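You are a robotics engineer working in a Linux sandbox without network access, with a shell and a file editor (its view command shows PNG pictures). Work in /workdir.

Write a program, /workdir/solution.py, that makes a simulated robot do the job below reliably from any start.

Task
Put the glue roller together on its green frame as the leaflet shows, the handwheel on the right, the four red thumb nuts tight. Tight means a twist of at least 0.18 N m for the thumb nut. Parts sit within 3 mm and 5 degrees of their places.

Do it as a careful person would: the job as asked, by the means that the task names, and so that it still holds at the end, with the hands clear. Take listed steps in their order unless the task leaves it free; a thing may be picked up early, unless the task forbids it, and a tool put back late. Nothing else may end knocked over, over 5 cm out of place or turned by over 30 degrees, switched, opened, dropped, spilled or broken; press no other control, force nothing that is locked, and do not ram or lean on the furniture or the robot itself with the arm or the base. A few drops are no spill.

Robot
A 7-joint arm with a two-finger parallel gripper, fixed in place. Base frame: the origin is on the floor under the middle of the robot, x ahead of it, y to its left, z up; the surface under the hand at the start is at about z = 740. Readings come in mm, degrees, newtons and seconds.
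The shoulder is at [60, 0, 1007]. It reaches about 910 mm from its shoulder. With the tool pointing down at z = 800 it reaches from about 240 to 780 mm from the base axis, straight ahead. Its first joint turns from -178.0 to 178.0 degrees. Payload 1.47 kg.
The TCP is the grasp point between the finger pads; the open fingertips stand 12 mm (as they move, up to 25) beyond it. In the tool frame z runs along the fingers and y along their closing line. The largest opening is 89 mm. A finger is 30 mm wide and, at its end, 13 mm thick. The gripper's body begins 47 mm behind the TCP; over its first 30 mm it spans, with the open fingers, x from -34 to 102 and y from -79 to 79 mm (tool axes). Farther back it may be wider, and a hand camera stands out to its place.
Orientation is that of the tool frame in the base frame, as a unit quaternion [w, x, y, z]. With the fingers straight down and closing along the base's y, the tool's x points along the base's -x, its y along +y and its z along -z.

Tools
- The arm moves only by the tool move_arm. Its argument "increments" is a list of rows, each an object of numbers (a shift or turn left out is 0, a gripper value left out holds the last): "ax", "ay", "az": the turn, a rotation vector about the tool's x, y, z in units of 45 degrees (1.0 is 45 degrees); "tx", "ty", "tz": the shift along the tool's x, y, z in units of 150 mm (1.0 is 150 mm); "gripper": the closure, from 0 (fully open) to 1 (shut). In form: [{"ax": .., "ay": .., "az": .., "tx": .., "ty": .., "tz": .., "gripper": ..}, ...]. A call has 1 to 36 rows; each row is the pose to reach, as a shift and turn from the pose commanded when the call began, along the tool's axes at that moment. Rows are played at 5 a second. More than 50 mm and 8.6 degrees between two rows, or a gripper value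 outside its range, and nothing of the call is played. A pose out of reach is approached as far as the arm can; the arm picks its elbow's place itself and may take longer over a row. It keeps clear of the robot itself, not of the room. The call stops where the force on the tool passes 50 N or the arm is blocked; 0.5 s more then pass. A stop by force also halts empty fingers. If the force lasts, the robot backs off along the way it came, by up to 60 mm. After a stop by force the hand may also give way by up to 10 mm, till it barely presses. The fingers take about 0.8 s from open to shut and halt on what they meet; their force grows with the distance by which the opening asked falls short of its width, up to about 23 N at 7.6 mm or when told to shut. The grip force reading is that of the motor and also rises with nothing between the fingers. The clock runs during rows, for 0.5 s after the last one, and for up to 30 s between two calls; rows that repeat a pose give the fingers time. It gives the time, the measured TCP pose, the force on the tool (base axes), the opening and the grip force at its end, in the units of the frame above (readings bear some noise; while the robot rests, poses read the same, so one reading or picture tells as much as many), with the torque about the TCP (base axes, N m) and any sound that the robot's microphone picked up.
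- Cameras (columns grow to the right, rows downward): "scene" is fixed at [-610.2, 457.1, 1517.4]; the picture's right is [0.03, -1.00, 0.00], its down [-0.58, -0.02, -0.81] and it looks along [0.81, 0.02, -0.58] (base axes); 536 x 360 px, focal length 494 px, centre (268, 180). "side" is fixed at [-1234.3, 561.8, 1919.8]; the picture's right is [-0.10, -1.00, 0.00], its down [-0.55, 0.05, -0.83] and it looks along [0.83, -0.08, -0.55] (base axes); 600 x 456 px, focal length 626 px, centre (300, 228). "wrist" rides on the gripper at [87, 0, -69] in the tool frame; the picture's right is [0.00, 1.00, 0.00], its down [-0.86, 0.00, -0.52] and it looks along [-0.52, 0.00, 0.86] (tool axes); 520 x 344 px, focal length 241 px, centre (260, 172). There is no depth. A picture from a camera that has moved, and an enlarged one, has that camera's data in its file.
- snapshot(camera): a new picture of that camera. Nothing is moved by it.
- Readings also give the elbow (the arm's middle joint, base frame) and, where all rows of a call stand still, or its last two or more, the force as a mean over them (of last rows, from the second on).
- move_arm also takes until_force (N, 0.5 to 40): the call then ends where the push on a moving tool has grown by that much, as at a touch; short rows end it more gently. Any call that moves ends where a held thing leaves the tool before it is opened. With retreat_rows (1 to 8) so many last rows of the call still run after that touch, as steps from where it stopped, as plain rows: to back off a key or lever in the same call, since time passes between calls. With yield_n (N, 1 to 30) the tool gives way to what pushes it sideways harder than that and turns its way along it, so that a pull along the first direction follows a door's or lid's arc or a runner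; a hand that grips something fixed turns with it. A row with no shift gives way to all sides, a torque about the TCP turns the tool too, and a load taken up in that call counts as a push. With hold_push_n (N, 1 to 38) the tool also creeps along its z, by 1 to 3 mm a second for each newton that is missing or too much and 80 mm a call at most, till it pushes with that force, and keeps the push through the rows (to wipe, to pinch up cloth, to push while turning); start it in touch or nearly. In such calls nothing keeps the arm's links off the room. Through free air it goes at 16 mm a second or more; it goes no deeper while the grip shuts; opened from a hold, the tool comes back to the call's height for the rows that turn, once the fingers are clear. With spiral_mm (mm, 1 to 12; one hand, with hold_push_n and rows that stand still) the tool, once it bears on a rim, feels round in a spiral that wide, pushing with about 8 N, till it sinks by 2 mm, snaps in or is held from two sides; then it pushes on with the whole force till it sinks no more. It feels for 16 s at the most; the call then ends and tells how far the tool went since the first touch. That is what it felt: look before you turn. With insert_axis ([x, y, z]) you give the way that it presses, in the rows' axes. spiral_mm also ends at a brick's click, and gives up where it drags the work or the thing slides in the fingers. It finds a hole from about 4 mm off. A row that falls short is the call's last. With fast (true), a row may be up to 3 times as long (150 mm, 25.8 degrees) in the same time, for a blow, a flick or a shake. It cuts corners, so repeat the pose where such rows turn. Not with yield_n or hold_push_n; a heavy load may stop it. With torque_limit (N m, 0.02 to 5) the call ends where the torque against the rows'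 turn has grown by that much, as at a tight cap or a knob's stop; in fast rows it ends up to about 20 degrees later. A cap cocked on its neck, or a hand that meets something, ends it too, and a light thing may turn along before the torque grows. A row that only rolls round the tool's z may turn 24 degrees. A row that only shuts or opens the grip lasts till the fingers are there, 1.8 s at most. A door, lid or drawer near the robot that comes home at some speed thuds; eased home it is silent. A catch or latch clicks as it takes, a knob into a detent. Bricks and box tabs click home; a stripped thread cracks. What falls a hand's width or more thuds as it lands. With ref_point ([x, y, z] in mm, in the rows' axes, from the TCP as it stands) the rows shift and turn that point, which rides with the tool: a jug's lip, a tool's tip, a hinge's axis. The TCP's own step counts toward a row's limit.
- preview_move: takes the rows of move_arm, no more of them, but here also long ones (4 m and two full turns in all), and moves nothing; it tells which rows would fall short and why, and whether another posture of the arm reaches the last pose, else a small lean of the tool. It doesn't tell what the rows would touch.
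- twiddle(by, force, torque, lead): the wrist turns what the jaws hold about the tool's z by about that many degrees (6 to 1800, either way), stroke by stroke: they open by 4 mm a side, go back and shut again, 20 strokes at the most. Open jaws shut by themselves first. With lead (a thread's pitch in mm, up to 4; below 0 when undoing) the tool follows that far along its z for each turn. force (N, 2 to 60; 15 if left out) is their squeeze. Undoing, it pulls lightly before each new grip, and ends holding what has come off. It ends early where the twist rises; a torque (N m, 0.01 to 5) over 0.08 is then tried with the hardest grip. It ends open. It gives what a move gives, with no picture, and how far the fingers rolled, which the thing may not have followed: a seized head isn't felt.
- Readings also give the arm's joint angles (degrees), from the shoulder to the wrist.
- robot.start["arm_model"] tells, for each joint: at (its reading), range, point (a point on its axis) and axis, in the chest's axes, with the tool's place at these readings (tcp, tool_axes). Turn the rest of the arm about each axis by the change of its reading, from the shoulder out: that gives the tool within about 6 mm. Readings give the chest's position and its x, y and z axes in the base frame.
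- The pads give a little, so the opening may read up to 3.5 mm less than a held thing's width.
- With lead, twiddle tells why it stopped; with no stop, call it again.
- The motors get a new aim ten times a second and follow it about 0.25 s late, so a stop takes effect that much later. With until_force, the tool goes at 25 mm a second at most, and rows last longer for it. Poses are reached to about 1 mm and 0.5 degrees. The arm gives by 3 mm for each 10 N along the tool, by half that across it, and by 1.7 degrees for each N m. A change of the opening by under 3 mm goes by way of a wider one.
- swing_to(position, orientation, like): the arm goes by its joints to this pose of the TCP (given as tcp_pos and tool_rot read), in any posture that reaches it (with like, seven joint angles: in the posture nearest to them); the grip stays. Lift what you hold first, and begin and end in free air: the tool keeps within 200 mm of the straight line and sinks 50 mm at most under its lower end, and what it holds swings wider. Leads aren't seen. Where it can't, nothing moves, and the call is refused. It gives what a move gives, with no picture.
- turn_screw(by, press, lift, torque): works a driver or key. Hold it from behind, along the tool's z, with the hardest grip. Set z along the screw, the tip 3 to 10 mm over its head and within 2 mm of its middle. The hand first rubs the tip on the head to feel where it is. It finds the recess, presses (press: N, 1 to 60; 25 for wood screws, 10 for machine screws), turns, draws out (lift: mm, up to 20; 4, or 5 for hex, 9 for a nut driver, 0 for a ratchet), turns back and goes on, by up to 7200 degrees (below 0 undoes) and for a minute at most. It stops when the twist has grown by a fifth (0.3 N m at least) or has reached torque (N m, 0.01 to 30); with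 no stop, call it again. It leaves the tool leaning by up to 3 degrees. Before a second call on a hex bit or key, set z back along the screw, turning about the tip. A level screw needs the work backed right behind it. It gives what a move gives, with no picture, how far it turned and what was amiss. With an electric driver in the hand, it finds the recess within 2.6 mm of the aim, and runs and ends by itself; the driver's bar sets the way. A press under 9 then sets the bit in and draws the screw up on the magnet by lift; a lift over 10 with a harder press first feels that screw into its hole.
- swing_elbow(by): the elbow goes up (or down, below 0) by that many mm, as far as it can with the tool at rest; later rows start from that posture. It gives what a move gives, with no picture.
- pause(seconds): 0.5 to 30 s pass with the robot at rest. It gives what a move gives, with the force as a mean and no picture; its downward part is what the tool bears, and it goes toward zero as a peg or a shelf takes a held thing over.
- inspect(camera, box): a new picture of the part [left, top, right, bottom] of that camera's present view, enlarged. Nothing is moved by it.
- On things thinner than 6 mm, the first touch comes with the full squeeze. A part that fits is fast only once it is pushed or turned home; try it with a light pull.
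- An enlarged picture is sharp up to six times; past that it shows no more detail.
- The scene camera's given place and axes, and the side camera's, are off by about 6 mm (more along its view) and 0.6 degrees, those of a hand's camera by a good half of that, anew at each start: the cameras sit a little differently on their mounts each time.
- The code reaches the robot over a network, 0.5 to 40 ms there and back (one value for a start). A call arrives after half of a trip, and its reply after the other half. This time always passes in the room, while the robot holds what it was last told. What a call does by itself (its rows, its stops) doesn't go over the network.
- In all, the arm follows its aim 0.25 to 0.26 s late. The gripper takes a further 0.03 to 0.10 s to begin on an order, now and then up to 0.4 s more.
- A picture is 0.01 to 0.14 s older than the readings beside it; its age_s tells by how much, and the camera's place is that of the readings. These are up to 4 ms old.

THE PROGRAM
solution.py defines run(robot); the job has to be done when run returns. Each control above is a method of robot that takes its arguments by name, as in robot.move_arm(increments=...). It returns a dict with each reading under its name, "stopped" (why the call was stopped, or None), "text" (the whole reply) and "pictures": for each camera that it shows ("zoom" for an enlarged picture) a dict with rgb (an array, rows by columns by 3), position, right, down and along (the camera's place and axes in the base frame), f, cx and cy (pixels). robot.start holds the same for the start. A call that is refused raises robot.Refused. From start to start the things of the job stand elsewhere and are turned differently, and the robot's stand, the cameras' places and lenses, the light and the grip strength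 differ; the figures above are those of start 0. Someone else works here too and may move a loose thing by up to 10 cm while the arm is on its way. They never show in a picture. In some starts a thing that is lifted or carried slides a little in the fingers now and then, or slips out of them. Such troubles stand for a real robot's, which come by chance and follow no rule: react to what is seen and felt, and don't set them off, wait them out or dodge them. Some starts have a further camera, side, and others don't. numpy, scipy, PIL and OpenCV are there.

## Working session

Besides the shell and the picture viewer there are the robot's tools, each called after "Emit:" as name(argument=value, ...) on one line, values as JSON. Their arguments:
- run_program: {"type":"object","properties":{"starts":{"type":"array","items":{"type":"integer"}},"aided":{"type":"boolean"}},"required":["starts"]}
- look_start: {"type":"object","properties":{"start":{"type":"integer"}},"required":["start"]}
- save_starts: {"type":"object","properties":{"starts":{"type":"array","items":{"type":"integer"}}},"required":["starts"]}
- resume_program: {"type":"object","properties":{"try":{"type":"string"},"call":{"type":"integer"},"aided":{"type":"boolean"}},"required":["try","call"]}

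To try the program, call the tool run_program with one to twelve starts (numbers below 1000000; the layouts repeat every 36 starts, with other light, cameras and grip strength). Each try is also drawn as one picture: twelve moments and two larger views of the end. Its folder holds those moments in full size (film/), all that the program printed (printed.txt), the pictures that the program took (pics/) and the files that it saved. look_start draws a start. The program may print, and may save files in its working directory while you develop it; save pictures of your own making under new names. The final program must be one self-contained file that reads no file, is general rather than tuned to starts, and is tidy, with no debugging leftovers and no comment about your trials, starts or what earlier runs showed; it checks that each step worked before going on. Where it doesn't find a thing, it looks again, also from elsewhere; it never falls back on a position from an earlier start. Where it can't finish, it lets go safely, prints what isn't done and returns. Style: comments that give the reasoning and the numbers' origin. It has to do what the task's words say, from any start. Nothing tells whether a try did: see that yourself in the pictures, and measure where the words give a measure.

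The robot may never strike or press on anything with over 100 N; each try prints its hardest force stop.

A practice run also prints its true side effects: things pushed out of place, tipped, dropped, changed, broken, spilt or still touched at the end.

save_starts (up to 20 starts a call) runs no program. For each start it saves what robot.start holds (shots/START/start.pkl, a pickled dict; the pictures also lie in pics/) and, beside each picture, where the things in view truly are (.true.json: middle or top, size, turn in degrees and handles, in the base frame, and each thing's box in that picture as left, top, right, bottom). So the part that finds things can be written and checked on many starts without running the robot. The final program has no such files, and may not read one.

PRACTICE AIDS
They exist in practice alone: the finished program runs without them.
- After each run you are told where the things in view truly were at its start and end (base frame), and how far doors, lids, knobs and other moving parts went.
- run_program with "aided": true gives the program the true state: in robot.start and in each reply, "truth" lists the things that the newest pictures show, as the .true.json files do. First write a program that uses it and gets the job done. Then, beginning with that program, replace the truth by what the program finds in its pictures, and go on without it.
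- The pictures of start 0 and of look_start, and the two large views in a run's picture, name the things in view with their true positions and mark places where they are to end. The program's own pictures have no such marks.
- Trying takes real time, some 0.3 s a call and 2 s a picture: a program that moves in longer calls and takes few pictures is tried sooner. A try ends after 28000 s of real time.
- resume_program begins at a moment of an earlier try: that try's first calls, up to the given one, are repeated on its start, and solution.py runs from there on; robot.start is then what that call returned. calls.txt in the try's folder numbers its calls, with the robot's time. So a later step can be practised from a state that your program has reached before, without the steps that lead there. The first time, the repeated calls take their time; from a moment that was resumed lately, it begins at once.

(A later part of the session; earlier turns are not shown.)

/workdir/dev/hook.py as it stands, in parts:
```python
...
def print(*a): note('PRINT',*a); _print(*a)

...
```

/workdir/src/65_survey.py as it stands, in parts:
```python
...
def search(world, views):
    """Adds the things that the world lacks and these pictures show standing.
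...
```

Emit:
run_program(starts=[190,191,192,193,194,195,196,197,198,199,200,201])

```text
start 190: the program ran to its end; ended at 2409 s after 791 calls; force stops 0; side effects: none; picture: runs/037_start190/film.png
truly, at the start (base frame, mm): steel glue roller middle [-6.0, 543.0, 778.0], turned -45.0 degrees; rubber roller middle [47.0, 612.0, 778.0], turned -45.0 degrees; glue trough middle [142.0, 625.0, 754.0], turned -51.0 degrees; feed table middle [359.0, 182.0, 750.0], turned -78.0 degrees; orange wiper bar middle [325.0, 495.0, 765.0], turned -45.0 degrees; brass bearing block middle [383.0, 276.0, 750.0], turned 30.0 degrees; white spacer block middle [642.0, 123.0, 777.0], turned 179.0 degrees; black bearing block middle [416.0, 102.0, 751.0], turned 127.0 degrees; bridge bar middle [548.0, 244.0, 761.0], turned -45.0 degrees; brass bearing block middle [702.0, 251.0, 750.0], turned -9.0 degrees; white spacer block middle [235.0, 242.0, 777.0], turned -8.0 degrees; black bearing block middle [603.0, 70.0, 751.0], turned 105.0 degrees; bridge bar middle [583.0, 208.0, 761.0], turned -45.0 degrees; thumb nut middle [428.0, 333.0, 748.0], turned -71.0 degrees; thumb nut middle [430.0, 250.0, 748.0], turned 46.0 degrees; thumb nut middle [366.0, 543.0, 748.0], turned -176.0 degrees
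truly, at the end (base frame, mm): steel glue roller middle [250.0, 402.0, 789.0], turned -45.0 degrees; rubber roller middle [241.0, 410.0, 863.0], turned -45.0 degrees; glue trough middle [240.0, 411.0, 766.0], turned 135.0 degrees; feed table middle [184.0, 354.0, 816.0], turned -45.0 degrees; orange wiper bar middle [261.0, 430.0, 803.0], turned -45.0 degrees; brass bearing block middle [181.0, 470.0, 780.0], turned 135.0 degrees; white spacer block middle [181.0, 470.0, 827.0], turned 135.0 degrees; black bearing block middle [301.0, 350.0, 874.0], turned 135.0 degrees; bridge bar middle [181.0, 470.0, 889.0], turned -45.0 degrees; brass bearing block middle [300.0, 350.0, 780.0], turned 135.0 degrees; white spacer block middle [301.0, 350.0, 826.0], turned -45.0 degrees; black bearing block middle [180.0, 470.0, 874.0], turned 135.0 degrees; bridge bar middle [300.0, 349.0, 889.0], turned -46.0 degrees; thumb nut middle [324.0, 373.0, 902.0], turned -119.0 degrees; thumb nut middle [204.0, 494.0, 902.0], turned 5.0 degrees; thumb nut middle [277.0, 327.0, 902.0], turned 50.0 degrees
brass bearing block: the fingers met something on the way to the brass bearing block
brass bearing block: the brass bearing block has slid in the fingers too far to be seated
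The glue roller is together; the thumb nuts bore 0.30, 0.30, 0.30, 0.30 N m.

start 191: the program ran to its end; ended at 2584 s after 915 calls; force stops 0; side effects: none; picture: runs/037_start191/film.png
truly, at the start (base frame, mm): steel glue roller middle [135.0, 613.0, 778.0], turned -45.0 degrees; rubber roller middle [188.0, 683.0, 778.0], turned -45.0 degrees; glue trough middle [186.0, 805.0, 754.0], turned 134.0 degrees; feed table middle [708.0, 134.0, 760.0], turned 157.0 degrees; orange wiper bar middle [467.0, 566.0, 765.0], turned -45.0 degrees; brass bearing block middle [711.0, 460.0, 750.0], turned -92.0 degrees; white spacer block middle [487.0, 339.0, 777.0], turned 58.0 degrees; black bearing block middle [510.0, 277.0, 751.0], turned 17.0 degrees; bridge bar middle [689.0, 315.0, 761.0], turned -45.0 degrees; brass bearing block middle [498.0, 188.0, 750.0], turned -137.0 degrees; white spacer block middle [443.0, 250.0, 777.0], turned -135.0 degrees; black bearing block middle [759.0, 416.0, 751.0], turned -157.0 degrees; bridge bar middle [725.0, 279.0, 761.0], turned -45.0 degrees; thumb nut middle [536.0, 454.0, 748.0], turned -115.0 degrees; thumb nut middle [593.0, 357.0, 748.0], turned 76.0 degrees; thumb nut middle [603.0, 472.0, 748.0], turned 60.0 degrees
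truly, at the end (base frame, mm): steel glue roller middle [390.0, 472.0, 789.0], turned -45.0 degrees; rubber roller middle [383.0, 480.0, 863.0], turned -45.0 degrees; glue trough middle [381.0, 481.0, 766.0], turned -45.0 degrees; feed table middle [326.0, 424.0, 816.0], turned -45.0 degrees; orange wiper bar middle [403.0, 501.0, 803.0], turned -45.0 degrees; brass bearing block middle [442.0, 420.0, 780.0], turned 135.0 degrees; white spacer block middle [322.0, 541.0, 827.0], turned 135.0 degrees; black bearing block middle [322.0, 540.0, 874.0], turned -45.0 degrees; bridge bar middle [322.0, 540.0, 889.0], turned -46.0 degrees; brass bearing block middle [322.0, 540.0, 780.0], turned -45.0 degrees; white spacer block middle [442.0, 420.0, 827.0], turned -45.0 degrees; black bearing block middle [442.0, 420.0, 874.0], turned -45.0 degrees; bridge bar middle [443.0, 420.0, 889.0], turned -45.0 degrees; thumb nut middle [419.0, 397.0, 902.0], turned -169.0 degrees; thumb nut middle [299.0, 518.0, 902.0], turned 47.0 degrees; thumb nut middle [465.0, 444.0, 902.0], turned 8.0 degrees
The glue roller is together; the thumb nuts bore 0.30, 0.30, 0.30, 0.30 N m.

start 192: the program ran to its end; ended at 2402 s after 799 calls; force stops 0; side effects: none; picture: runs/037_start192/film.png
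truly, at the start (base frame, mm): steel glue roller middle [-6.0, 613.0, 778.0], turned -45.0 degrees; rubber roller middle [47.0, 683.0, 778.0], turned -45.0 degrees; glue trough middle [136.0, 696.0, 754.0], turned -45.0 degrees; feed table middle [585.0, 202.0, 759.0], turned -133.0 degrees; orange wiper bar middle [325.0, 566.0, 765.0], turned -45.0 degrees; brass bearing block middle [116.0, 402.0, 750.0], turned -154.0 degrees; white spacer block middle [309.0, 334.0, 777.0], turned 82.0 degrees; black bearing block middle [562.0, 454.0, 751.0], turned -119.0 degrees; bridge bar middle [548.0, 315.0, 761.0], turned -45.0 degrees; brass bearing block middle [442.0, 602.0, 750.0], turned -127.0 degrees; white spacer block middle [711.0, 265.0, 777.0], turned 102.0 degrees; black bearing block middle [467.0, 440.0, 751.0], turned 159.0 degrees; bridge bar middle [583.0, 279.0, 761.0], turned -45.0 degrees; thumb nut middle [397.0, 314.0, 748.0], turned 131.0 degrees; thumb nut middle [411.0, 374.0, 748.0], turned -45.0 degrees; thumb nut middle [414.0, 477.0, 748.0], turned 92.0 degrees
truly, at the end (base frame, mm): steel glue roller middle [250.0, 473.0, 789.0], turned -45.0 degrees; rubber roller middle [240.0, 482.0, 863.0], turned -45.0 degrees; glue trough middle [241.0, 481.0, 766.0], turned -45.0 degrees; feed table middle [185.0, 424.0, 816.0], turned -45.0 degrees; orange wiper bar middle [261.0, 501.0, 803.0], turned -45.0 degrees; brass bearing block middle [180.0, 541.0, 780.0], turned 135.0 degrees; white spacer block middle [301.0, 421.0, 827.0], turned 135.0 degrees; black bearing block middle [180.0, 540.0, 874.0], turned -45.0 degrees; bridge bar middle [181.0, 540.0, 889.0], turned -45.0 degrees; brass bearing block middle [301.0, 421.0, 780.0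], turned 135.0 degrees; white spacer block middle [180.0, 541.0, 827.0], turned 135.0 degrees; black bearing block middle [301.0, 420.0, 874.0], turned 135.0 degrees; bridge bar middle [302.0, 420.0, 889.0], turned -45.0 degrees; thumb nut middle [277.0, 397.0, 902.0], turned 70.0 degrees; thumb nut middle [324.0, 444.0, 902.0], turned -78.0 degrees; thumb nut middle [204.0, 564.0, 902.0], turned 68.0 degrees
The glue roller is together; the thumb nuts bore 0.30, 0.30, 0.30, 0.30 N m.

start 193: the program ran to its end; ended at 2543 s after 887 calls; force stops 0; side effects: none; picture: runs/037_start193/film.png
truly, at the start (base frame, mm): steel glue roller middle [135.0, 472.0, 778.0], turned -45.0 degrees; rubber roller middle [188.0, 541.0, 778.0], turned -45.0 degrees; glue trough middle [256.0, 595.0, 754.0], turned -45.0 degrees; feed table middle [602.0, 12.0, 767.0], turned 161.0 degrees; orange wiper bar middle [467.0, 424.0, 765.0], turned -45.0 degrees; brass bearing block middle [416.0, 177.0, 750.0], turned -48.0 degrees; white spacer block middle [770.0, 272.0, 777.0], turned 73.0 degrees; black bearing block middle [473.0, 200.0, 751.0], turned 175.0 degrees; bridge bar middle [689.0, 173.0, 761.0], turned -45.0 degrees; brass bearing block middle [668.0, 354.0, 750.0], turned -85.0 degrees; white spacer block middle [760.0, -4.0, 777.0], turned -93.0 degrees; black bearing block middle [795.0, 213.0, 751.0], turned -60.0 degrees; bridge bar middle [725.0, 138.0, 761.0], turned -45.0 degrees; thumb nut middle [533.0, 254.0, 748.0], turned 57.0 degrees; thumb nut middle [563.0, 193.0, 748.0], turned 127.0 degrees; thumb nut middle [556.0, 413.0, 748.0], turned 48.0 degrees
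truly, at the end (base frame, mm): steel glue roller middle [389.0, 331.0, 789.0], turned -45.0 degrees; rubber roller middle [382.0, 340.0, 863.0], turned -45.0 degrees; glue trough middle [381.0, 340.0, 766.0], turned -45.0 degrees; feed table middle [326.0, 283.0, 816.0], turned -45.0 degrees; orange wiper bar middle [402.0, 360.0, 803.0], turned -45.0 degrees; brass bearing block middle [321.0, 399.0, 780.0], turned -45.0 degrees; white spacer block middle [322.0, 399.0, 827.0], turned -45.0 degrees; black bearing block middle [322.0, 399.0, 874.0], turned -45.0 degrees; bridge bar middle [322.0, 399.0, 889.0], turned -45.0 degrees; brass bearing block middle [442.0, 279.0, 780.0], turned 135.0 degrees; white spacer block middle [442.0, 279.0, 827.0], turned -45.0 degrees; black bearing block middle [442.0, 279.0, 874.0], turned -45.0 degrees; bridge bar middle [443.0, 278.0, 889.0], turned -45.0 degrees; thumb nut middle [465.0, 303.0, 902.0], turned 20.0 degrees; thumb nut middle [345.0, 423.0, 902.0], turned 104.0 degrees; thumb nut middle [419.0, 256.0, 902.0], turned 14.0 degrees
feed table: the white spacer block is no longer where it was seen
orange wiper bar: the wiper bar does not pass between the posts
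The glue roller is together; the thumb nuts bore 0.30, 0.30, 0.30, 0.30 N m.

start 194: the program ran to its end; ended at 2354 s after 800 calls; force stops 0; side effects: none; picture: runs/037_start194/film.png
truly, at the start (base frame, mm): steel glue roller middle [65.0, 543.0, 778.0], turned -45.0 degrees; rubber roller middle [117.0, 612.0, 778.0], turned -45.0 degrees; glue trough middle [193.0, 644.0, 754.0], turned -46.0 degrees; feed table middle [528.0, 142.0, 761.0], turned -103.0 degrees; orange wiper bar middle [396.0, 495.0, 765.0], turned -45.0 degrees; brass bearing block middle [500.0, 257.0, 750.0], turned 174.0 degrees; white spacer block middle [676.0, 132.0, 777.0], turned -41.0 degrees; black bearing block middle [404.0, 250.0, 751.0], turned -54.0 degrees; bridge bar middle [619.0, 244.0, 761.0], turned -45.0 degrees; brass bearing block middle [602.0, 338.0, 750.0], turned 139.0 degrees; white spacer block middle [435.0, 209.0, 777.0], turned -139.0 degrees; black bearing block middle [405.0, 598.0, 751.0], turned 73.0 degrees; bridge bar middle [654.0, 209.0, 761.0], turned -45.0 degrees; thumb nut middle [461.0, 331.0, 748.0], turned -168.0 degrees; thumb nut middle [541.0, 322.0, 748.0], turned 44.0 degrees; thumb nut middle [499.0, 531.0, 748.0], turned 180.0 degrees
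truly, at the end (base frame, mm): steel glue roller middle [320.0, 402.0, 789.0], turned -45.0 degrees; rubber roller middle [311.0, 410.0, 863.0], turned -45.0 degrees; glue trough middle [311.0, 411.0, 766.0], turned -45.0 degrees; feed table middle [255.0, 353.0, 816.0], turned -45.0 degrees; orange wiper bar middle [332.0, 430.0, 803.0], turned -45.0 degrees; brass bearing block middle [371.0, 350.0, 780.0], turned 135.0 degrees; white spacer block middle [251.0, 470.0, 827.0], turned -45.0 degrees; black bearing block middle [251.0, 470.0, 874.0], turned -45.0 degrees; bridge bar middle [252.0, 470.0, 889.0], turned -45.0 degrees; brass bearing block middle [251.0, 470.0, 780.0], turned 135.0 degrees; white spacer block middle [371.0, 350.0, 827.0], turned -45.0 degrees; black bearing block middle [371.0, 350.0, 874.0], turned 135.0 degrees; bridge bar middle [372.0, 349.0, 889.0], turned -45.0 degrees; thumb nut middle [274.0, 494.0, 902.0], turned -167.0 degrees; thumb nut middle [228.0, 447.0, 902.0], turned 19.0 degrees; thumb nut middle [395.0, 373.0, 902.0], turned -24.0 degrees
The glue roller is together; the thumb nuts bore 0.30, 0.30, 0.30, 0.30 N m.

start 195: the program ran to its end; ended at 2664 s after 932 calls; force stops 0; side effects: none; picture: runs/037_start195/film.png
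truly, at the start (base frame, mm): steel glue roller middle [65.0, 613.0, 778.0], turned -45.0 degrees; rubber roller middle [117.0, 683.0, 778.0], turned -45.0 degrees; glue trough middle [200.0, 715.0, 754.0], turned -39.0 degrees; feed table middle [617.0, 482.0, 750.0], turned 141.0 degrees; orange wiper bar middle [396.0, 566.0, 765.0], turned -45.0 degrees; brass bearing block middle [474.0, 479.0, 750.0], turned 151.0 degrees; white spacer block middle [367.0, 298.0, 777.0], turned 19.0 degrees; black bearing block middle [420.0, 271.0, 751.0], turned 92.0 degrees; bridge bar middle [619.0, 315.0, 761.0], turned -45.0 degrees; brass bearing block middle [476.0, 546.0, 750.0], turned 30.0 degrees; white spacer block middle [599.0, 58.0, 777.0], turned 177.0 degrees; black bearing block middle [480.0, 201.0, 751.0], turned -24.0 degrees; bridge bar middle [654.0, 279.0, 761.0], turned -45.0 degrees; thumb nut middle [424.0, 373.0, 748.0], turned 50.0 degrees; thumb nut middle [553.0, 396.0, 748.0], turned -142.0 degrees; thumb nut middle [544.0, 567.0, 748.0], turned -9.0 degrees
truly, at the end (base frame, mm): steel glue roller middle [319.0, 472.0, 789.0], turned -45.0 degrees; rubber roller middle [311.0, 481.0, 863.0], turned -45.0 degrees; glue trough middle [311.0, 481.0, 766.0], turned 135.0 degrees; feed table middle [255.0, 424.0, 816.0], turned -45.0 degrees; orange wiper bar middle [331.0, 501.0, 803.0], turned -45.0 degrees; brass bearing block middle [371.0, 421.0, 780.0], turned 135.0 degrees; white spacer block middle [371.0, 421.0, 827.0], turned 135.0 degrees; black bearing block middle [371.0, 420.0, 874.0], turned 135.0 degrees; bridge bar middle [251.0, 540.0, 889.0], turned -45.0 degrees; brass bearing block middle [251.0, 541.0, 780.0],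 turned -44.0 degrees; white spacer block middle [251.0, 541.0, 827.0], turned 135.0 degrees; black bearing block middle [251.0, 540.0, 874.0], turned -45.0 degrees; bridge bar middle [371.0, 419.0, 889.0], turned -45.0 degrees; thumb nut middle [395.0, 444.0, 902.0], turned 126.0 degrees; thumb nut middle [228.0, 518.0, 902.0], turned 164.0 degrees; thumb nut middle [348.0, 397.0, 902.0], turned -120.0 degrees
thumb nut: the fingers found no thumb nut between them
The glue roller is together; the thumb nuts bore 0.30, 0.30, 0.30, 0.30 N m.

start 196: the program ran to its end; ended at 3367 s after 1180 calls; force stops 0; side effects: none; picture: runs/037_start196/film.png
truly, at the start (base frame, mm): steel glue roller middle [329.0, 688.0, 778.0], turned -90.0 degrees; rubber roller middle [416.0, 700.0, 778.0], turned -90.0 degrees; glue trough middle [490.0, 648.0, 754.0], turned -89.0 degrees; feed table middle [280.0, 25.0, 756.0], turned 95.0 degrees; orange wiper bar middle [530.0, 420.0, 765.0], turned -90.0 degrees; brass bearing block middle [488.0, 404.0, 750.0], turned 150.0 degrees; white spacer block middle [328.0, 270.0, 777.0], turned 94.0 degrees; black bearing block middle [574.0, 323.0, 751.0], turned -65.0 degrees; bridge bar middle [510.0, 85.0, 761.0], turned -90.0 degrees; brass bearing block middle [616.0, 419.0, 750.0], turned -34.0 degrees; white spacer block middle [635.0, 195.0, 777.0], turned 105.0 degrees; black bearing block middle [394.0, -58.0, 751.0], turned 64.0 degrees; bridge bar middle [510.0, 35.0, 761.0], turned -90.0 degrees; thumb nut middle [466.0, 237.0, 748.0], turned 17.0 degrees; thumb nut middle [516.0, 196.0, 748.0], turned 72.0 degrees; thumb nut middle [635.0, 299.0, 748.0], turned 18.0 degrees
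truly, at the end (base frame, mm): steel glue roller middle [411.0, 408.0, 789.0], turned -90.0 degrees; rubber roller middle [410.0, 420.0, 863.0], turned -90.0 degrees; glue trough middle [411.0, 421.0, 766.0], turned -90.0 degrees; feed table middle [330.0, 420.0, 816.0], turned -90.0 degrees; orange wiper bar middle [439.0, 419.0, 803.0], turned -90.0 degrees; brass bearing block middle [410.0, 505.0, 780.0], turned 90.0 degrees; white spacer block middle [410.0, 505.0, 827.0], turned 90.0 degrees; black bearing block middle [410.0, 335.0, 874.0], turned -90.0 degrees; bridge bar middle [410.0, 504.0, 889.0], turned -91.0 degrees; brass bearing block middle [410.0, 335.0, 780.0], turned -90.0 degrees; white spacer block middle [410.0, 335.0, 827.0], turned -90.0 degrees; black bearing block middle [410.0, 505.0, 874.0], turned 90.0 degrees; bridge bar middle [410.0, 335.0, 889.0], turned -91.0 degrees; thumb nut middle [377.0, 505.0, 902.0], turned 98.0 degrees; thumb nut middle [443.0, 335.0, 902.0], turned 57.0 degrees; thumb nut middle [377.0, 335.0, 902.0], turned 150.0 degrees
white spacer block: the arm was stopped: stopped in row 7: the held thing left the tool; the commanded pose is now the measured one
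bridge bar: the bridge bar slipped out of the fingers
thumb nut: the arm was stopped: stopped in row 7: the held thing left the tool; the commanded pose is now the measured one
thumb nut: the thumb nut slipped out of the fingers
thumb nut: the thumb nut is no longer where it was seen
thumb nut: the arm was stopped: stopped in row 3: the arm was blocked (forearm on something outside); the commanded pose is now the measured one
thumb nut: the arm fell short of a pose
thumb nut: the arm was stopped: stopped in row 4: the arm was blocked (forearm on something outside); the commanded pose is now the measured one
thumb nut: something is in the place where the thumb nut was to be put down
The glue roller is together; the thumb nuts bore 0.30, 0.30, 0.30, 0.30 N m.

start 197: the program ran to its end; ended at 2401 s after 800 calls; force stops 0; side effects: none; picture: runs/037_start197/film.png
truly, at the start (base frame, mm): steel glue roller middle [-6.0, 613.0, 778.0], turned -45.0 degrees; rubber roller middle [46.0, 683.0, 778.0], turned -45.0 degrees; glue trough middle [136.0, 701.0, 754.0], turned -44.0 degrees; feed table middle [672.0, 247.0, 750.0], turned -164.0 degrees; orange wiper bar middle [325.0, 566.0, 765.0], turned -45.0 degrees; brass bearing block middle [315.0, 269.0, 750.0], turned 177.0 degrees; white spacer block middle [371.0, 186.0, 777.0], turned 171.0 degrees; black bearing block middle [562.0, 492.0, 751.0], turned -53.0 degrees; bridge bar middle [548.0, 315.0, 761.0], turned -45.0 degrees; brass bearing block middle [645.0, 117.0, 750.0], turned 39.0 degrees; white spacer block middle [296.0, 366.0, 777.0], turned 144.0 degrees; black bearing block middle [491.0, 361.0, 751.0], turned 12.0 degrees; bridge bar middle [583.0, 279.0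, 761.0], turned -45.0 degrees; thumb nut middle [441.0, 397.0, 748.0], turned 36.0 degrees; thumb nut middle [402.0, 261.0, 748.0], turned 120.0 degrees; thumb nut middle [424.0, 495.0, 748.0], turned -170.0 degrees
truly, at the end (base frame, mm): steel glue roller middle [249.0, 474.0, 789.0], turned -45.0 degrees; rubber roller middle [241.0, 481.0, 863.0], turned -45.0 degrees; glue trough middle [241.0, 481.0, 766.0], turned -45.0 degrees; feed table middle [185.0, 424.0, 816.0], turned -45.0 degrees; orange wiper bar middle [260.0, 502.0, 803.0], turned -45.0 degrees; brass bearing block middle [301.0, 421.0, 780.0], turned 135.0 degrees; white spacer block middle [301.0, 421.0, 827.0], turned 135.0 degrees; black bearing block middle [301.0, 421.0, 874.0], turned -45.0 degrees; bridge bar middle [181.0, 540.0, 889.0], turned -45.0 degrees; brass bearing block middle [180.0, 541.0, 780.0], turned -45.0 degrees; white spacer block middle [181.0, 541.0, 827.0], turned 135.0 degrees; black bearing block middle [181.0, 541.0, 874.0], turned -45.0 degrees; bridge bar middle [301.0, 420.0, 889.0], turned -45.0 degrees; thumb nut middle [204.0, 564.0, 902.0], turned 1.0 degrees; thumb nut middle [324.0, 444.0, 902.0], turned 68.0 degrees; thumb nut middle [157.0, 518.0, 902.0], turned 163.0 degrees
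feed table: the fingers found no feed table between them
The glue roller is together; the thumb nuts bore 0.30, 0.30, 0.30, 0.30 N m.

start 198: the program ran to its end; ended at 2447 s after 843 calls; force stops 0; side effects: none; picture: runs/037_start198/film.png
truly, at the start (base frame, mm): steel glue roller middle [379.0, 238.0, 778.0], turned -90.0 degrees; rubber roller middle [466.0, 250.0, 778.0], turned -90.0 degrees; glue trough middle [541.0, 186.0, 754.0], turned -93.0 degrees; feed table middle [437.0, -459.0, 767.0], turned -122.0 degrees; orange wiper bar middle [580.0, -30.0, 765.0], turned -90.0 degrees; brass bearing block middle [348.0, -280.0, 750.0], turned 61.0 degrees; white spacer block middle [650.0, -467.0, 777.0], turned -81.0 degrees; black bearing block middle [664.0, -141.0, 751.0], turned 15.0 degrees; bridge bar middle [560.0, -365.0, 761.0], turned -90.0 degrees; brass bearing block middle [632.0, 32.0, 750.0], turned -158.0 degrees; white spacer block middle [650.0, -33.0, 777.0], turned 118.0 degrees; black bearing block middle [474.0, -201.0, 751.0], turned -160.0 degrees; bridge bar middle [560.0, -415.0, 761.0], turned -90.0 degrees; thumb nut middle [503.0, -271.0, 748.0], turned -38.0 degrees; thumb nut middle [451.0, -349.0, 748.0], turned -80.0 degrees; thumb nut middle [604.0, -164.0, 748.0], turned -60.0 degrees
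truly, at the end (base frame, mm): steel glue roller middle [461.0, -41.0, 789.0], turned -90.0 degrees; rubber roller middle [460.0, -29.0, 863.0], turned 90.0 degrees; glue trough middle [459.0, -29.0, 766.0], turned -90.0 degrees; feed table middle [379.0, -29.0, 816.0], turned -90.0 degrees; orange wiper bar middle [488.0, -29.0, 803.0], turned 90.0 degrees; brass bearing block middle [460.0, -115.0, 780.0], turned 90.0 degrees; white spacer block middle [460.0, 55.0, 827.0], turned 90.0 degrees; black bearing block middle [460.0, 55.0, 874.0], turned 90.0 degrees; bridge bar middle [459.0, 54.0, 889.0], turned -90.0 degrees; brass bearing block middle [460.0, 55.0, 780.0], turned -90.0 degrees; white spacer block middle [460.0, -115.0, 827.0], turned -90.0 degrees; black bearing block middle [460.0, -115.0, 874.0], turned -90.0 degrees; bridge bar middle [460.0, -116.0, 889.0], turned -90.0 degrees; thumb nut middle [493.0, -115.0, 902.0], turned -94.0 degrees; thumb nut middle [427.0, -115.0, 902.0], turned -104.0 degrees; thumb nut middle [493.0, 55.0, 902.0], turned -90.0 degrees
brass bearing block: the fingers found no brass bearing block between them
The glue roller is together; the thumb nuts bore 0.30, 0.30, 0.30, 0.30 N m.

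start 199: the program ran to its end; ended at 2494 s after 871 calls; force stops 0; side effects: none; picture: runs/037_start199/film.png
truly, at the start (base frame, mm): steel glue roller middle [529.0, 238.0, 778.0], turned -90.0 degrees; rubber roller middle [616.0, 250.0, 778.0], turned -90.0 degrees; glue trough middle [701.0, 207.0, 754.0], turned -90.0 degrees; feed table middle [621.0, -289.0, 767.0], turned 22.0 degrees; orange wiper bar middle [730.0, -30.0, 765.0], turned -90.0 degrees; brass bearing block middle [815.0, -85.0, 750.0], turned 26.0 degrees; white spacer block middle [523.0, -215.0, 777.0], turned -175.0 degrees; black bearing block middle [499.0, -545.0, 751.0], turned -109.0 degrees; bridge bar middle [710.0, -365.0, 761.0], turned -90.0 degrees; brass bearing block middle [592.0, -202.0, 750.0], turned 0.0 degrees; white spacer block middle [471.0, -183.0, 777.0], turned 112.0 degrees; black bearing block middle [565.0, -510.0, 751.0], turned -61.0 degrees; bridge bar middle [710.0, -415.0, 761.0], turned -90.0 degrees; thumb nut middle [640.0, -202.0, 748.0], turned -24.0 degrees; thumb nut middle [706.0, -182.0, 748.0], turned 72.0 degrees; thumb nut middle [695.0, -262.0, 749.0], turned 102.0 degrees
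truly, at the end (base frame, mm): steel glue roller middle [610.0, -42.0, 789.0], turned -90.0 degrees; rubber roller middle [610.0, -30.0, 863.0], turned 90.0 degrees; glue trough middle [610.0, -30.0, 766.0], turned 90.0 degrees; feed table middle [530.0, -29.0, 816.0], turned -90.0 degrees; orange wiper bar middle [638.0, -30.0, 803.0], turned -90.0 degrees; white spacer block middle [610.0, -115.0, 827.0], turned -90.0 degrees; black bearing block middle [610.0, 55.0, 874.0], turned -90.0 degrees; bridge bar middle [610.0, 54.0, 889.0], turned -90.0 degrees; brass bearing block middle [610.0, 55.0, 780.0], turned 90.0 degrees; white spacer block middle [610.0, 55.0, 826.0], turned -90.0 degrees; black bearing block middle [610.0, -115.0, 874.0], turned -90.0 degrees; bridge bar middle [610.0, -116.0, 889.0], turned -90.0 degrees; thumb nut middle [643.0, 55.0, 902.0], turned -34.0 degrees; thumb nut middle [577.0, -115.0, 902.0], turned -32.0 degrees; thumb nut middle [577.0, 55.0, 902.0], turned 29.0 degrees; thumb nut middle [643.0, -115.0, 902.0], turned 51.0 degrees
The glue roller is together; the thumb nuts bore 0.30, 0.30, 0.30, 0.30 N m.

start 200: the program ran to its end; ended at 2631 s after 867 calls; force stops 0; side effects: none; picture: runs/037_start200/film.png
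truly, at the start (base frame, mm): steel glue roller middle [-6.0, 543.0, 778.0], turned -45.0 degrees; rubber roller middle [47.0, 612.0, 778.0], turned -45.0 degrees; glue trough middle [126.0, 645.0, 754.0], turned -48.0 degrees; feed table middle [268.0, 212.0, 758.0], turned 120.0 degrees; orange wiper bar middle [325.0, 495.0, 765.0], turned -45.0 degrees; brass bearing block middle [571.0, 69.0, 750.0], turned -132.0 degrees; white spacer block middle [625.0, 95.0, 777.0], turned -136.0 degrees; black bearing block middle [494.0, 380.0, 751.0], turned -3.0 degrees; bridge bar middle [548.0, 244.0, 761.0], turned -45.0 degrees; brass bearing block middle [649.0, 180.0, 750.0], turned 179.0 degrees; white spacer block middle [412.0, 151.0, 777.0], turned -75.0 degrees; black bearing block middle [124.0, 317.0, 751.0], turned -124.0 degrees; bridge bar middle [583.0, 208.0, 761.0], turned -45.0 degrees; thumb nut middle [404.0, 357.0, 748.0], turned -114.0 degrees; thumb nut middle [420.0, 474.0, 748.0], turned -153.0 degrees; thumb nut middle [448.0, 308.0, 748.0], turned 66.0 degrees
truly, at the end (base frame, mm): steel glue roller middle [249.0, 402.0, 789.0], turned -45.0 degrees; rubber roller middle [242.0, 410.0, 863.0], turned -45.0 degrees; glue trough middle [240.0, 411.0, 766.0], turned 135.0 degrees; feed table middle [183.0, 354.0, 816.0], turned -45.0 degrees; orange wiper bar middle [261.0, 431.0, 803.0], turned -45.0 degrees; brass bearing block middle [180.0, 470.0, 780.0], turned -45.0 degrees; white spacer block middle [181.0, 470.0, 827.0], turned -45.0 degrees; black bearing block middle [301.0, 350.0, 874.0], turned -45.0 degrees; bridge bar middle [181.0, 470.0, 889.0], turned -45.0 degrees; brass bearing block middle [301.0, 350.0, 780.0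], turned 135.0 degrees; white spacer block middle [301.0, 350.0, 827.0], turned -45.0 degrees; black bearing block middle [181.0, 470.0, 874.0], turned 135.0 degrees; bridge bar middle [301.0, 350.0, 889.0], turned -46.0 degrees; thumb nut middle [204.0, 494.0, 902.0], turned -141.0 degrees; thumb nut middle [157.0, 447.0, 902.0], turned -137.0 degrees; thumb nut middle [277.0, 327.0, 902.0], turned 4.0 degrees
brass bearing block: the arm was stopped: stopped in row 7: the held thing left the tool; the commanded pose is now the measured one
glue trough: the glue trough slipped out of the fingers
orange wiper bar: the arm was stopped: stopped in row 9: the held thing left the tool; the commanded pose is now the measured one
The glue roller is together; the thumb nuts bore 0.30, 0.30, 0.30, 0.30 N m.

start 201: the program ran to its end; ended at 2542 s after 865 calls; force stops 0; side effects: none; picture: runs/037_start201/film.png
truly, at the start (base frame, mm): steel glue roller middle [100.0, 436.0, 778.0], turned -45.0 degrees; rubber roller middle [153.0, 506.0, 778.0], turned -45.0 degrees; glue trough middle [273.0, 518.0, 754.0], turned -45.0 degrees; feed table middle [608.0, -91.0, 760.0], turned -36.0 degrees; orange wiper bar middle [431.0, 389.0, 765.0], turned -45.0 degrees; brass bearing block middle [489.0, 69.0, 750.0], turned -156.0 degrees; white spacer block middle [731.0, 27.0, 777.0], turned -18.0 degrees; black bearing block middle [663.0, 230.0, 751.0], turned -93.0 degrees; bridge bar middle [654.0, 138.0, 761.0], turned -45.0 degrees; brass bearing block middle [435.0, 109.0, 750.0], turned -140.0 degrees; white spacer block middle [537.0, 16.0, 777.0], turned -77.0 degrees; black bearing block middle [607.0, 324.0, 751.0], turned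 -176.0 degrees; bridge bar middle [689.0, 102.0, 761.0], turned -45.0 degrees; thumb nut middle [449.0, 169.0, 748.0], turned 69.0 degrees; thumb nut middle [543.0, 252.0, 748.0], turned -17.0 degrees; thumb nut middle [503.0, 300.0, 748.0], turned 172.0 degrees
truly, at the end (base frame, mm): steel glue roller middle [355.0, 296.0, 789.0], turned -45.0 degrees; rubber roller middle [348.0, 303.0, 863.0], turned -45.0 degrees; glue trough middle [347.0, 305.0, 766.0], turned -45.0 degrees; feed table middle [290.0, 248.0, 816.0], turned 135.0 degrees; orange wiper bar middle [367.0, 324.0, 803.0], turned -45.0 degrees; brass bearing block middle [287.0, 364.0, 780.0], turned -44.0 degrees; white spacer block middle [286.0, 364.0, 826.0], turned -45.0 degrees; black bearing block middle [287.0, 364.0, 874.0], turned -45.0 degrees; bridge bar middle [286.0, 363.0, 889.0], turned -45.0 degrees; brass bearing block middle [407.0, 244.0, 780.0], turned -45.0 degrees; white spacer block middle [406.0, 244.0, 827.0], turned -45.0 degrees; black bearing block middle [406.0, 244.0, 874.0], turned -45.0 degrees; bridge bar middle [407.0, 243.0, 889.0], turned -45.0 degrees; thumb nut middle [430.0, 267.0, 902.0], turned 77.0 degrees; thumb nut middle [310.0, 387.0, 902.0], turned -46.0 degrees; thumb nut middle [383.0, 221.0, 902.0], turned 98.0 degrees
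glue trough: the fingers met something on the way to the glue trough
The glue roller is together; the thumb nuts bore 0.30, 0.30, 0.30, 0.30 N m.
```

```bash
cd /workdir; ls runs/037_start196/film | head -20; python3 - <<'EOF'
from PIL import Image, ImageDraw
im=Image.open('runs/037_start196/film.png'); print(im.size)
EOF
grep -n "blocked\|fell short" runs/037_start196/calls.txt | cut -c1-220 | head; sed -n 1,3p runs/037_start196/calls.txt | cut -c1-300
```

```text
00_0s.png
01_48s.png
02_176s.png
03_281s.png
04_445s.png
05_852s.png
06_1052s.png
07_1439s.png
08_1824s.png
09_2243s.png
10_3193s.png
11_3367s.png
(1280, 1000)
1 1.4 s move_arm
2 6.9 s move_arm
3 8.0 s swing_elbow
```

View /workdir/runs/037_start196/film.png

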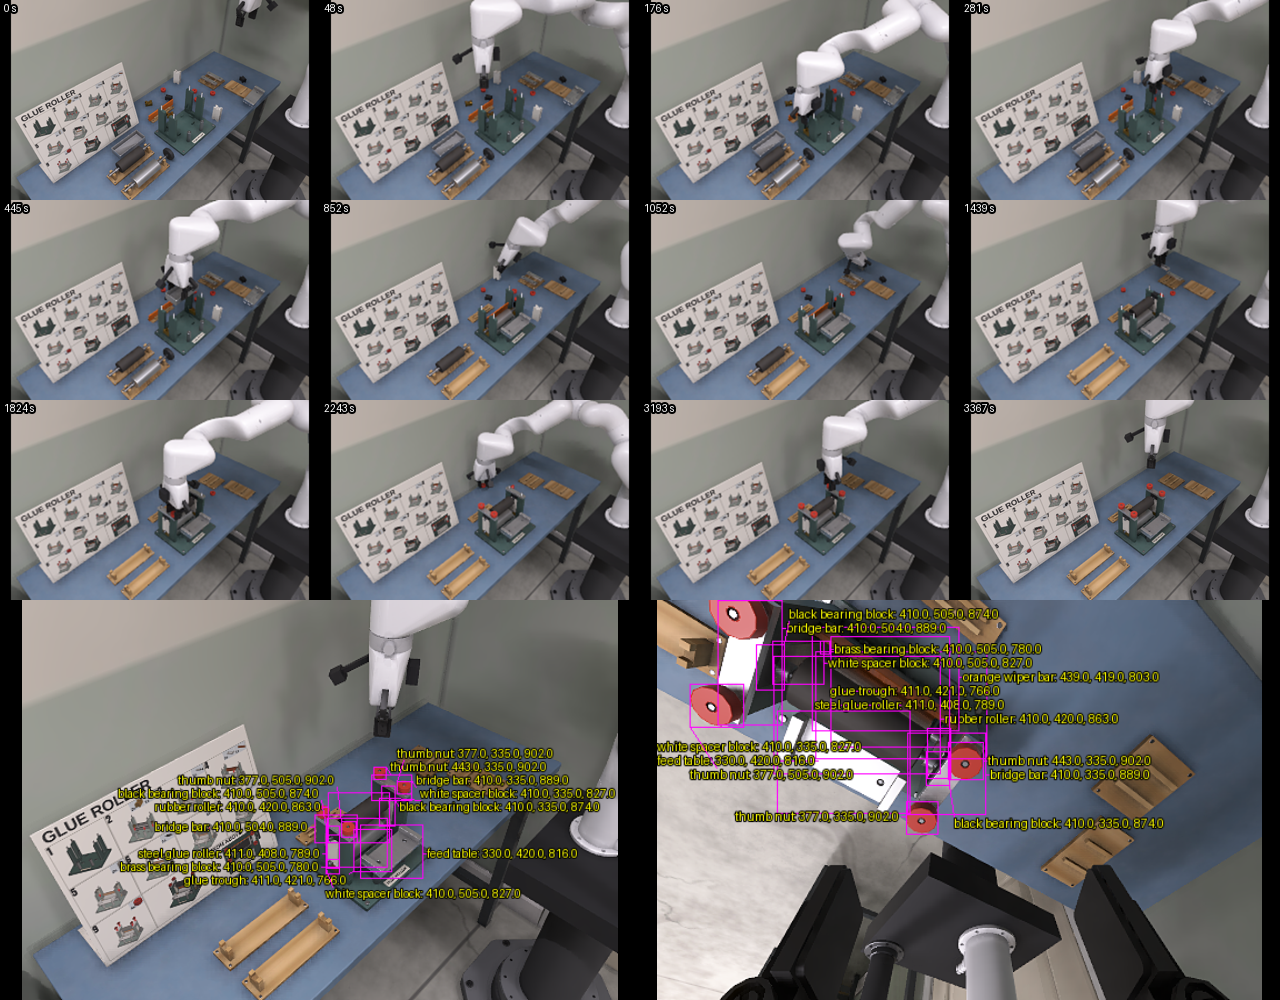

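```bash
cd /workdir; awk '$2>2240 && $2<3100' runs/037_start196/calls.txt | awk '{printf "%s:%d:%s ", $1,$2,substr($4,1,4)} END{print ""}' | cut -c1-4500; python3 - <<'EOF'
import glob,json,re,numpy as np
fs=sorted(glob.glob('runs/037_start196/pics/*zoom.json'),key=lambda f:int(re.search(r'/(\d+)_zoom',f)[1]))
print(json.load(open(fs[-1])).keys())
for f in fs:
    n=int(re.search(r'/(\d+)_zoom',f)[1])
    if n>925:
        j=json.load(open(f)); print(n,np.round(j['position']).astype(int).tolist(),np.round(j['along'],1).tolist(),round(j['f']),end=' | ')
EOF
```

```text
871:2242:move 872:2245:move 873:2247:move 874:2248:move 875:2253:move 876:2255:move 877:2259:move 878:2262:move 879:2263:swin 880:2265:move 881:2265:insp 882:2265:insp 883:2267:move 884:2267:insp 885:2268:insp 886:2270:move 887:2270:insp 888:2270:insp 889:2273:move 890:2273:insp 891:2278:move 892:2278:insp 893:2284:move 894:2286:move 895:2286:insp 896:2299:move 897:2302:move 898:2302:insp 899:2302:insp 900:2306:move 901:2310:move 902:2312:move 903:2315:move 904:2317:move 905:2319:move 906:2321:move 907:2323:move 908:2323:insp 909:2324:move 910:2326:move 911:2327:move 912:2329:move 913:2331:move 914:2332:move 915:2336:move 916:2339:move 917:2343:move 918:2345:move 919:2345:insp 920:2348:move 921:2348:insp 922:2351:move 923:2356:move 924:2360:move 925:2423:twid 926:2424:move 927:2426:move 928:2485:twid 929:2487:move 930:2488:move 931:2523:twid 932:2525:move 933:2528:move 934:2532:move 935:2534:move 936:2534:insp 937:2537:move 938:2537:insp 939:2542:move 940:2542:insp 941:2547:move 942:2548:move 943:2548:insp 944:2555:move 945:2558:move 946:2559:insp 947:2559:insp 948:2562:move 949:2566:move 950:2568:move 951:2571:move 952:2573:move 953:2575:move 954:2575:insp 955:2577:move 956:2581:move 957:2583:move 958:2585:move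 959:2588:move 960:2592:move 961:2593:move 962:2596:move 963:2596:insp 964:2600:move 965:2600:insp 966:2604:move 967:2604:insp 968:2619:move 969:2621:move 970:2626:move 971:2628:move 972:2629:move 973:2629:insp 974:2629:insp 975:2633:move 976:2636:move 977:2638:move 978:2641:move 979:2645:move 980:2646:move 981:2648:move 982:2653:move 983:2656:move 984:2658:move 985:2658:insp 986:2658:insp 987:2660:move 988:2661:swin 989:2661:insp 990:2661:insp 991:2664:move 992:2665:move 993:2665:insp 994:2665:insp 995:2670:move 996:2670:insp 997:2675:move 998:2675:insp 999:2678:move 1000:2678:insp 1001:2692:move 1002:2694:move 1003:2699:move 1004:2701:move 1005:2703:move 1006:2704:move 1007:2704:insp 1008:2708:move 1009:2710:move 1010:2715:move 1011:2718:move 1012:2720:move 1013:2720:insp 1014:2720:insp 1015:2722:move 1016:2722:insp 1017:2722:insp 1018:2725:move 1019:2726:move 1020:2726:insp 1021:2726:insp 1022:2731:move 1023:2733:move 1024:2733:insp 1025:2738:move 1026:2739:move 1027:2739:insp 1028:2743:move 1029:2743:insp 1030:2775:move 1031:2778:move 1032:2778:insp 1033:2778:insp 1034:2782:move 1035:2785:move 1036:2787:move 1037:2791:move 1038:2793:move 1039:2795:move 1040:2795:insp 1041:2797:move 1042:2801:move 1043:2803:move 1044:2804:move 1045:2808:move 1046:2811:move 1047:2813:move 1048:2815:move 1049:2815:insp 1050:2821:move 1051:2821:insp 1052:2823:move 1053:2825:move 1054:2830:move 1055:2836:move 1056:2838:move 1057:2840:move 1058:2848:move 1059:2852:move 1060:2854:move 1061:2859:move 1062:2865:move 1063:2866:swin 1064:2867:move 1065:2868:move 1066:2869:move 1067:2869:move 1068:2873:move 1069:2879:move 1070:2882:move 1071:2883:swin 1072:2885:move 1073:2891:move 1074:2893:move 1075:2897:move 1076:2927:move 1077:2929:move 1078:2930:swin 1079:2935:move 1080:2937:move 1081:2938:move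 1082:2938:insp 1083:2938:insp 1084:2942:move 1085:2946:move 1086:2948:move 1087:2951:move 1088:2953:move 1089:2955:move 1090:2955:insp 1091:2958:move 1092:2961:move 1093:2965:move 1094:2967:move 1095:2967:insp 1096:2970:move 1097:2973:move 1098:2975:move 1099:2977:move 1100:2980:move 1101:2983:move 1102:2986:move 1103:2988:move 1104:2988:insp 1105:2993:move 1106:2993:insp 1107:2997:move 1108:2997:insp 1109:3008:move 1110:3011:move 1111:3011:insp 1112:3011:insp 1113:3014:move 1114:3018:move 1115:3020:move 1116:3023:move 1117:3025:move 1118:3027:move 1119:3029:move 1120:3030:move 1121:3031:insp 1122:3032:move 1123:3034:move 1124:3035:move 1125:3037:move 1126:3039:move 1127:3040:move 1128:3044:move 1129:3047:move 1130:3051:move 1131:3053:move 1132:3053:insp 1133:3056:move 1134:3056:insp 1135:3058:move 1136:3063:move 1137:3068:move 
dict_keys(['position', 'right', 'down', 'along', 'f', 'cx', 'cy', 'age_s'])
930 [550, 345, 907] [0.6, -0.3, -0.8] 1206 | 931 [550, 345, 907] [0.6, -0.3, -0.8] 241 | 946 [414, 226, 1188] [-0.1, -0.0, -1.0] 530 | 947 [414, 226, 1188] [-0.1, -0.0, -1.0] 530 | 949 [398, 348, 1189] [-0.1, -0.0, -1.0] 530 | 950 [398, 348, 1189] [-0.1, -0.0, -1.0] 530 | 952 [493, 107, 1189] [-0.1, -0.0, -1.0] 530 | 953 [493, 107, 1189] [-0.1, -0.0, -1.0] 530 | 955 [389, 219, 975] [-0.3, -0.1, -1.0] 725 | 957 [403, 98, 943] [-0.2, 0.7, -0.7] 783 | 960 [305, 329, 936] [0.4, -0.6, -0.7] 831 | 963 [446, 264, 921] [-0.4, -0.3, -0.9] 1206 | 964 [446, 264, 921] [-0.4, -0.3, -0.9] 241 | 973 [440, 399, 1016] [-0.4, -0.4, -0.9] 966 | 984 [466, 286, 1078] [-0.6, 0.3, -0.7] 933 | 986 [376, 205, 1058] [0.0, 0.8, -0.6] 937 | 1002 [465, 285, 1078] [-0.6, 0.3, -0.7] 931 | 1004 [378, 204, 1058] [-0.0, 0.8, -0.6] 939 | 1006 [558, 178, 959] [-0.3, 0.1, -1.0] 906 | 1009 [485, 278, 928] [0.3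, -0.6, -0.7] 985 | 1013 [614, 222, 922] [-0.4, -0.3, -0.9] 1206 | 1014 [614, 222, 922] [-0.4, -0.3, -0.9] 241 | 1021 [552, 247, 921] [-0.4, -0.3, -0.9] 941 | 1030 [494, 215, 958] [-0.3, -0.1, -1.0] 1077 | 1032 [509, 101, 928] [-0.2, 0.7, -0.7] 929 | 1034 [595, 175, 922] [-0.7, 0.2, -0.7] 940 | 1040 [374, 136, 874] [0.7, 0.5, -0.5] 1185 | 1041 [374, 136, 874] [0.7, 0.5, -0.5] 241 | 1052 [432, 213, 1189] [-0.1, 0.0, -1.0] 530 | 1053 [432, 213, 1189] [-0.1, 0.0, -1.0] 530 | 1056 [397, 326, 1188] [-0.1, 0.0, -1.0] 530 | 1057 [397, 326, 1188] [-0.1, 0.0, -1.0] 530 | 1060 [496, 78, 1189] [-0.1, -0.0, -1.0] 530 | 1061 [496, 78, 1189] [-0.1, -0.0, -1.0] 530 | 1063 [491, 208, 975] [-0.3, -0.1, -1.0] 726 | 1065 [506, 83, 943] [-0.2, 0.7, -0.7] 788 | 1067 [600, 167, 934] [-0.7, 0.2, -0.7] 794 | 1075 [361, 138, 854] [0.8, 0.5, -0.3] 1099 | 1081 [414, 214, 1189] [-0.1, -0.0, -1.0] 530 | 1082 [414, 214, 1189] [-0.1, -0.0, -1.0] 530 | 1084 [397, 337, 1190] [-0.1, -0.0, -1.0] 530 | 1085 [397, 337, 1190] [-0.1, -0.0, -1.0] 530 | 1088 [494, 92, 1190] [-0.1, -0.0, -1.0] 530 | 1089 [494, 92, 1190] [-0.1, -0.0, -1.0] 530 | 1092 [495, 206, 976] [-0.3, -0.1, -1.0] 733 | 1095 [474, 79, 943] [0.0, 0.7, -0.7] 770 | 1097 [587, 135, 936] [-0.6, 0.4, -0.7] 824 | 1100 [558, 235, 926] [-0.5, -0.2, -0.9] 1206 | 1101 [558, 235, 926] [-0.5, -0.2, -0.9] 241 | 1108 [459, 178, 926] [-0.4, -0.3, -0.9] 971 | 1117 [394, 144, 959] [-0.2, -0.2, -1.0] 1070 | 1119 [408, 26, 928] [-0.2, 0.7, -0.7] 933 | 1151 [456, 176, 921] [-0.4, -0.3, -0.9] 1206 | 1152 [456, 176, 921] [-0.4, -0.3, -0.9] 241 | 1159 [480, 158, 920] [-0.5, 0.0, -0.9] 934 | 1164 [552, 237, 920] [-0.4, -0.3, -0.9] 934 | 1174 [492, 200, 959] [-0.3, -0.1, -1.0] 1051 | 1176 [505, 87, 927] [-0.2, 0.7, -0.7] 929 | 1178 [589, 160, 922] [-0.7, 0.2, -0.7] 936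 | 1181 [565, 231, 921] [-0.5, -0.2, -0.9] 1206 | 1182 [565, 231, 921] [-0.5, -0.2, -0.9] 241 | 1191 [504, 398, 1015] [-0.4, -0.4, -0.9] 961 | 1202 [530, 284, 1078] [-0.6, 0.3, -0.7] 932 | 1204 [443, 204, 1057] [0.0, 0.8, -0.6] 938 | 1220 [531, 285, 1078] [-0.6, 0.3, -0.7] 933 | 1222 [443, 205, 1058] [-0.0, 0.8, -0.6] 934 | 
```

```bash
cd /workdir; sed -n 1049,1082p runs/037_start196/calls.txt | tr '\n' ';'; echo; cat > solution.py <<'EOF'
def run(robot):
    s = robot.start
    print({k: s[k] for k in ("time", "tcp_pos", "tool_rot", "joint angles", "elbow", "contact_force", "finger_gap", "stopped") if k in s})
    for c in ("scene", "side"):
        try:
            robot.snapshot(camera=c)
        except Exception as e:
            print(e)
EOF
for r in runs/02[6-9]_* runs/03*; do grep -l "on something outside" $r/printed.txt 2>/dev/null; done | xargs grep -o "([a-z ]* on something outside)" | sort | uniq -c
```

```text
1049 2815.8 s inspect;1050 2821.0 s move_arm;1051 2821.0 s inspect;1052 2823.7 s move_arm;1053 2825.7 s move_arm;1054 2830.8 s move_arm;1055 2836.3 s move_arm;1056 2838.0 s move_arm;1057 2840.3 s move_arm;1058 2848.1 s move_arm;1059 2852.2 s move_arm;1060 2854.4 s move_arm;1061 2859.9 s move_arm;1062 2865.0 s move_arm;1063 2866.1 s swing_elbow;1064 2867.2 s move_arm;1065 2868.4 s move_arm;1066 2869.1 s move_arm;1067 2869.9 s move_arm;1068 2873.8 s move_arm;1069 2879.3 s move_arm;1070 2882.8 s move_arm;1071 2883.7 s swing_to;1072 2885.7 s move_arm;1073 2891.2 s move_arm;1074 2893.3 s move_arm;1075 2897.2 s move_arm;1076 2927.2 s move_arm;1077 2929.0 s move_arm;1078 2930.1 s swing_elbow;1079 2935.3 s move_arm;1080 2937.0 s move_arm;1081 2938.8 s move_arm;1082 2938.8 s inspect;
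     10 runs/031_start150/printed.txt:(hand on something outside)
      2 runs/037_start196/printed.txt:(forearm on something outside)
```

Emit:
resume_program(try="037_start196", call=1058, aided=true)

```text
start 196: the program ran to its end; ended at 2280 s after 2 calls; force stops 2, the hardest at 69 N; side effects: none; picture: runs/038_start196/film.png
truly, at the start (base frame, mm): steel glue roller middle [329.0, 688.0, 778.0], turned -90.0 degrees; rubber roller middle [416.0, 700.0, 778.0], turned -90.0 degrees; glue trough middle [490.0, 648.0, 754.0], turned -89.0 degrees; feed table middle [280.0, 25.0, 756.0], turned 95.0 degrees; orange wiper bar middle [530.0, 420.0, 765.0], turned -90.0 degrees; brass bearing block middle [488.0, 404.0, 750.0], turned 150.0 degrees; white spacer block middle [328.0, 270.0, 777.0], turned 94.0 degrees; black bearing block middle [574.0, 323.0, 751.0], turned -65.0 degrees; bridge bar middle [510.0, 85.0, 761.0], turned -90.0 degrees; brass bearing block middle [616.0, 419.0, 750.0], turned -34.0 degrees; white spacer block middle [635.0, 195.0, 777.0], turned 105.0 degrees; black bearing block middle [394.0, -58.0, 751.0], turned 64.0 degrees; bridge bar middle [510.0, 35.0, 761.0], turned -90.0 degrees; thumb nut middle [466.0, 237.0, 748.0], turned 17.0 degrees; thumb nut middle [516.0, 196.0, 748.0], turned 72.0 degrees; thumb nut middle [635.0, 299.0, 748.0], turned 18.0 degrees
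truly, at the end (base frame, mm): steel glue roller middle [321.0, 854.0, 770.0], turned -82.0 degrees; rubber roller middle [416.0, 700.0, 778.0], turned -90.0 degrees; glue trough middle [490.0, 648.0, 754.0], turned -89.0 degrees; feed table middle [548.0, -84.0, 750.0], turned 150.0 degrees; orange wiper bar middle [534.0, 421.0, 765.0], turned -90.0 degrees; brass bearing block middle [410.0, 505.0, 780.0], turned 90.0 degrees; white spacer block middle [498.0, 376.0, 754.0], turned 0.0 degrees; black bearing block middle [574.0, 323.0, 751.0], turned -65.0 degrees; bridge bar middle [510.0, 85.0, 761.0], turned -90.0 degrees; brass bearing block middle [410.0, 335.0, 780.0], turned -90.0 degrees; white spacer block middle [341.0, 203.0, 757.0], turned 89.0 degrees; black bearing block middle [394.0, -58.0, 751.0], turned 64.0 degrees; bridge bar middle [510.0, 35.0, 761.0], turned -90.0 degrees; thumb nut middle [516.0, 196.0, 748.0], turned 72.0 degrees; thumb nut middle [635.0, 299.0, 748.0], turned 18.0 degrees; thumb nut middle [440.0, 145.0, 748.0], turned -121.0 degrees
{'time': 2279.6, 'tcp_pos': [-229.5, 310.3, 986.2], 'tool_rot': [-0.16, -0.607, 0.46, 0.628], 'joint angles': [12.5, 73.6, 96.9, 150.6, 176.5, 5.7, -20.1], 'elbow': [321.2, 111.1, 1096.4], 'contact_force': [0.6, -0.6, -0.4], 'finger_gap': 42.0, 'stopped': None}
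```

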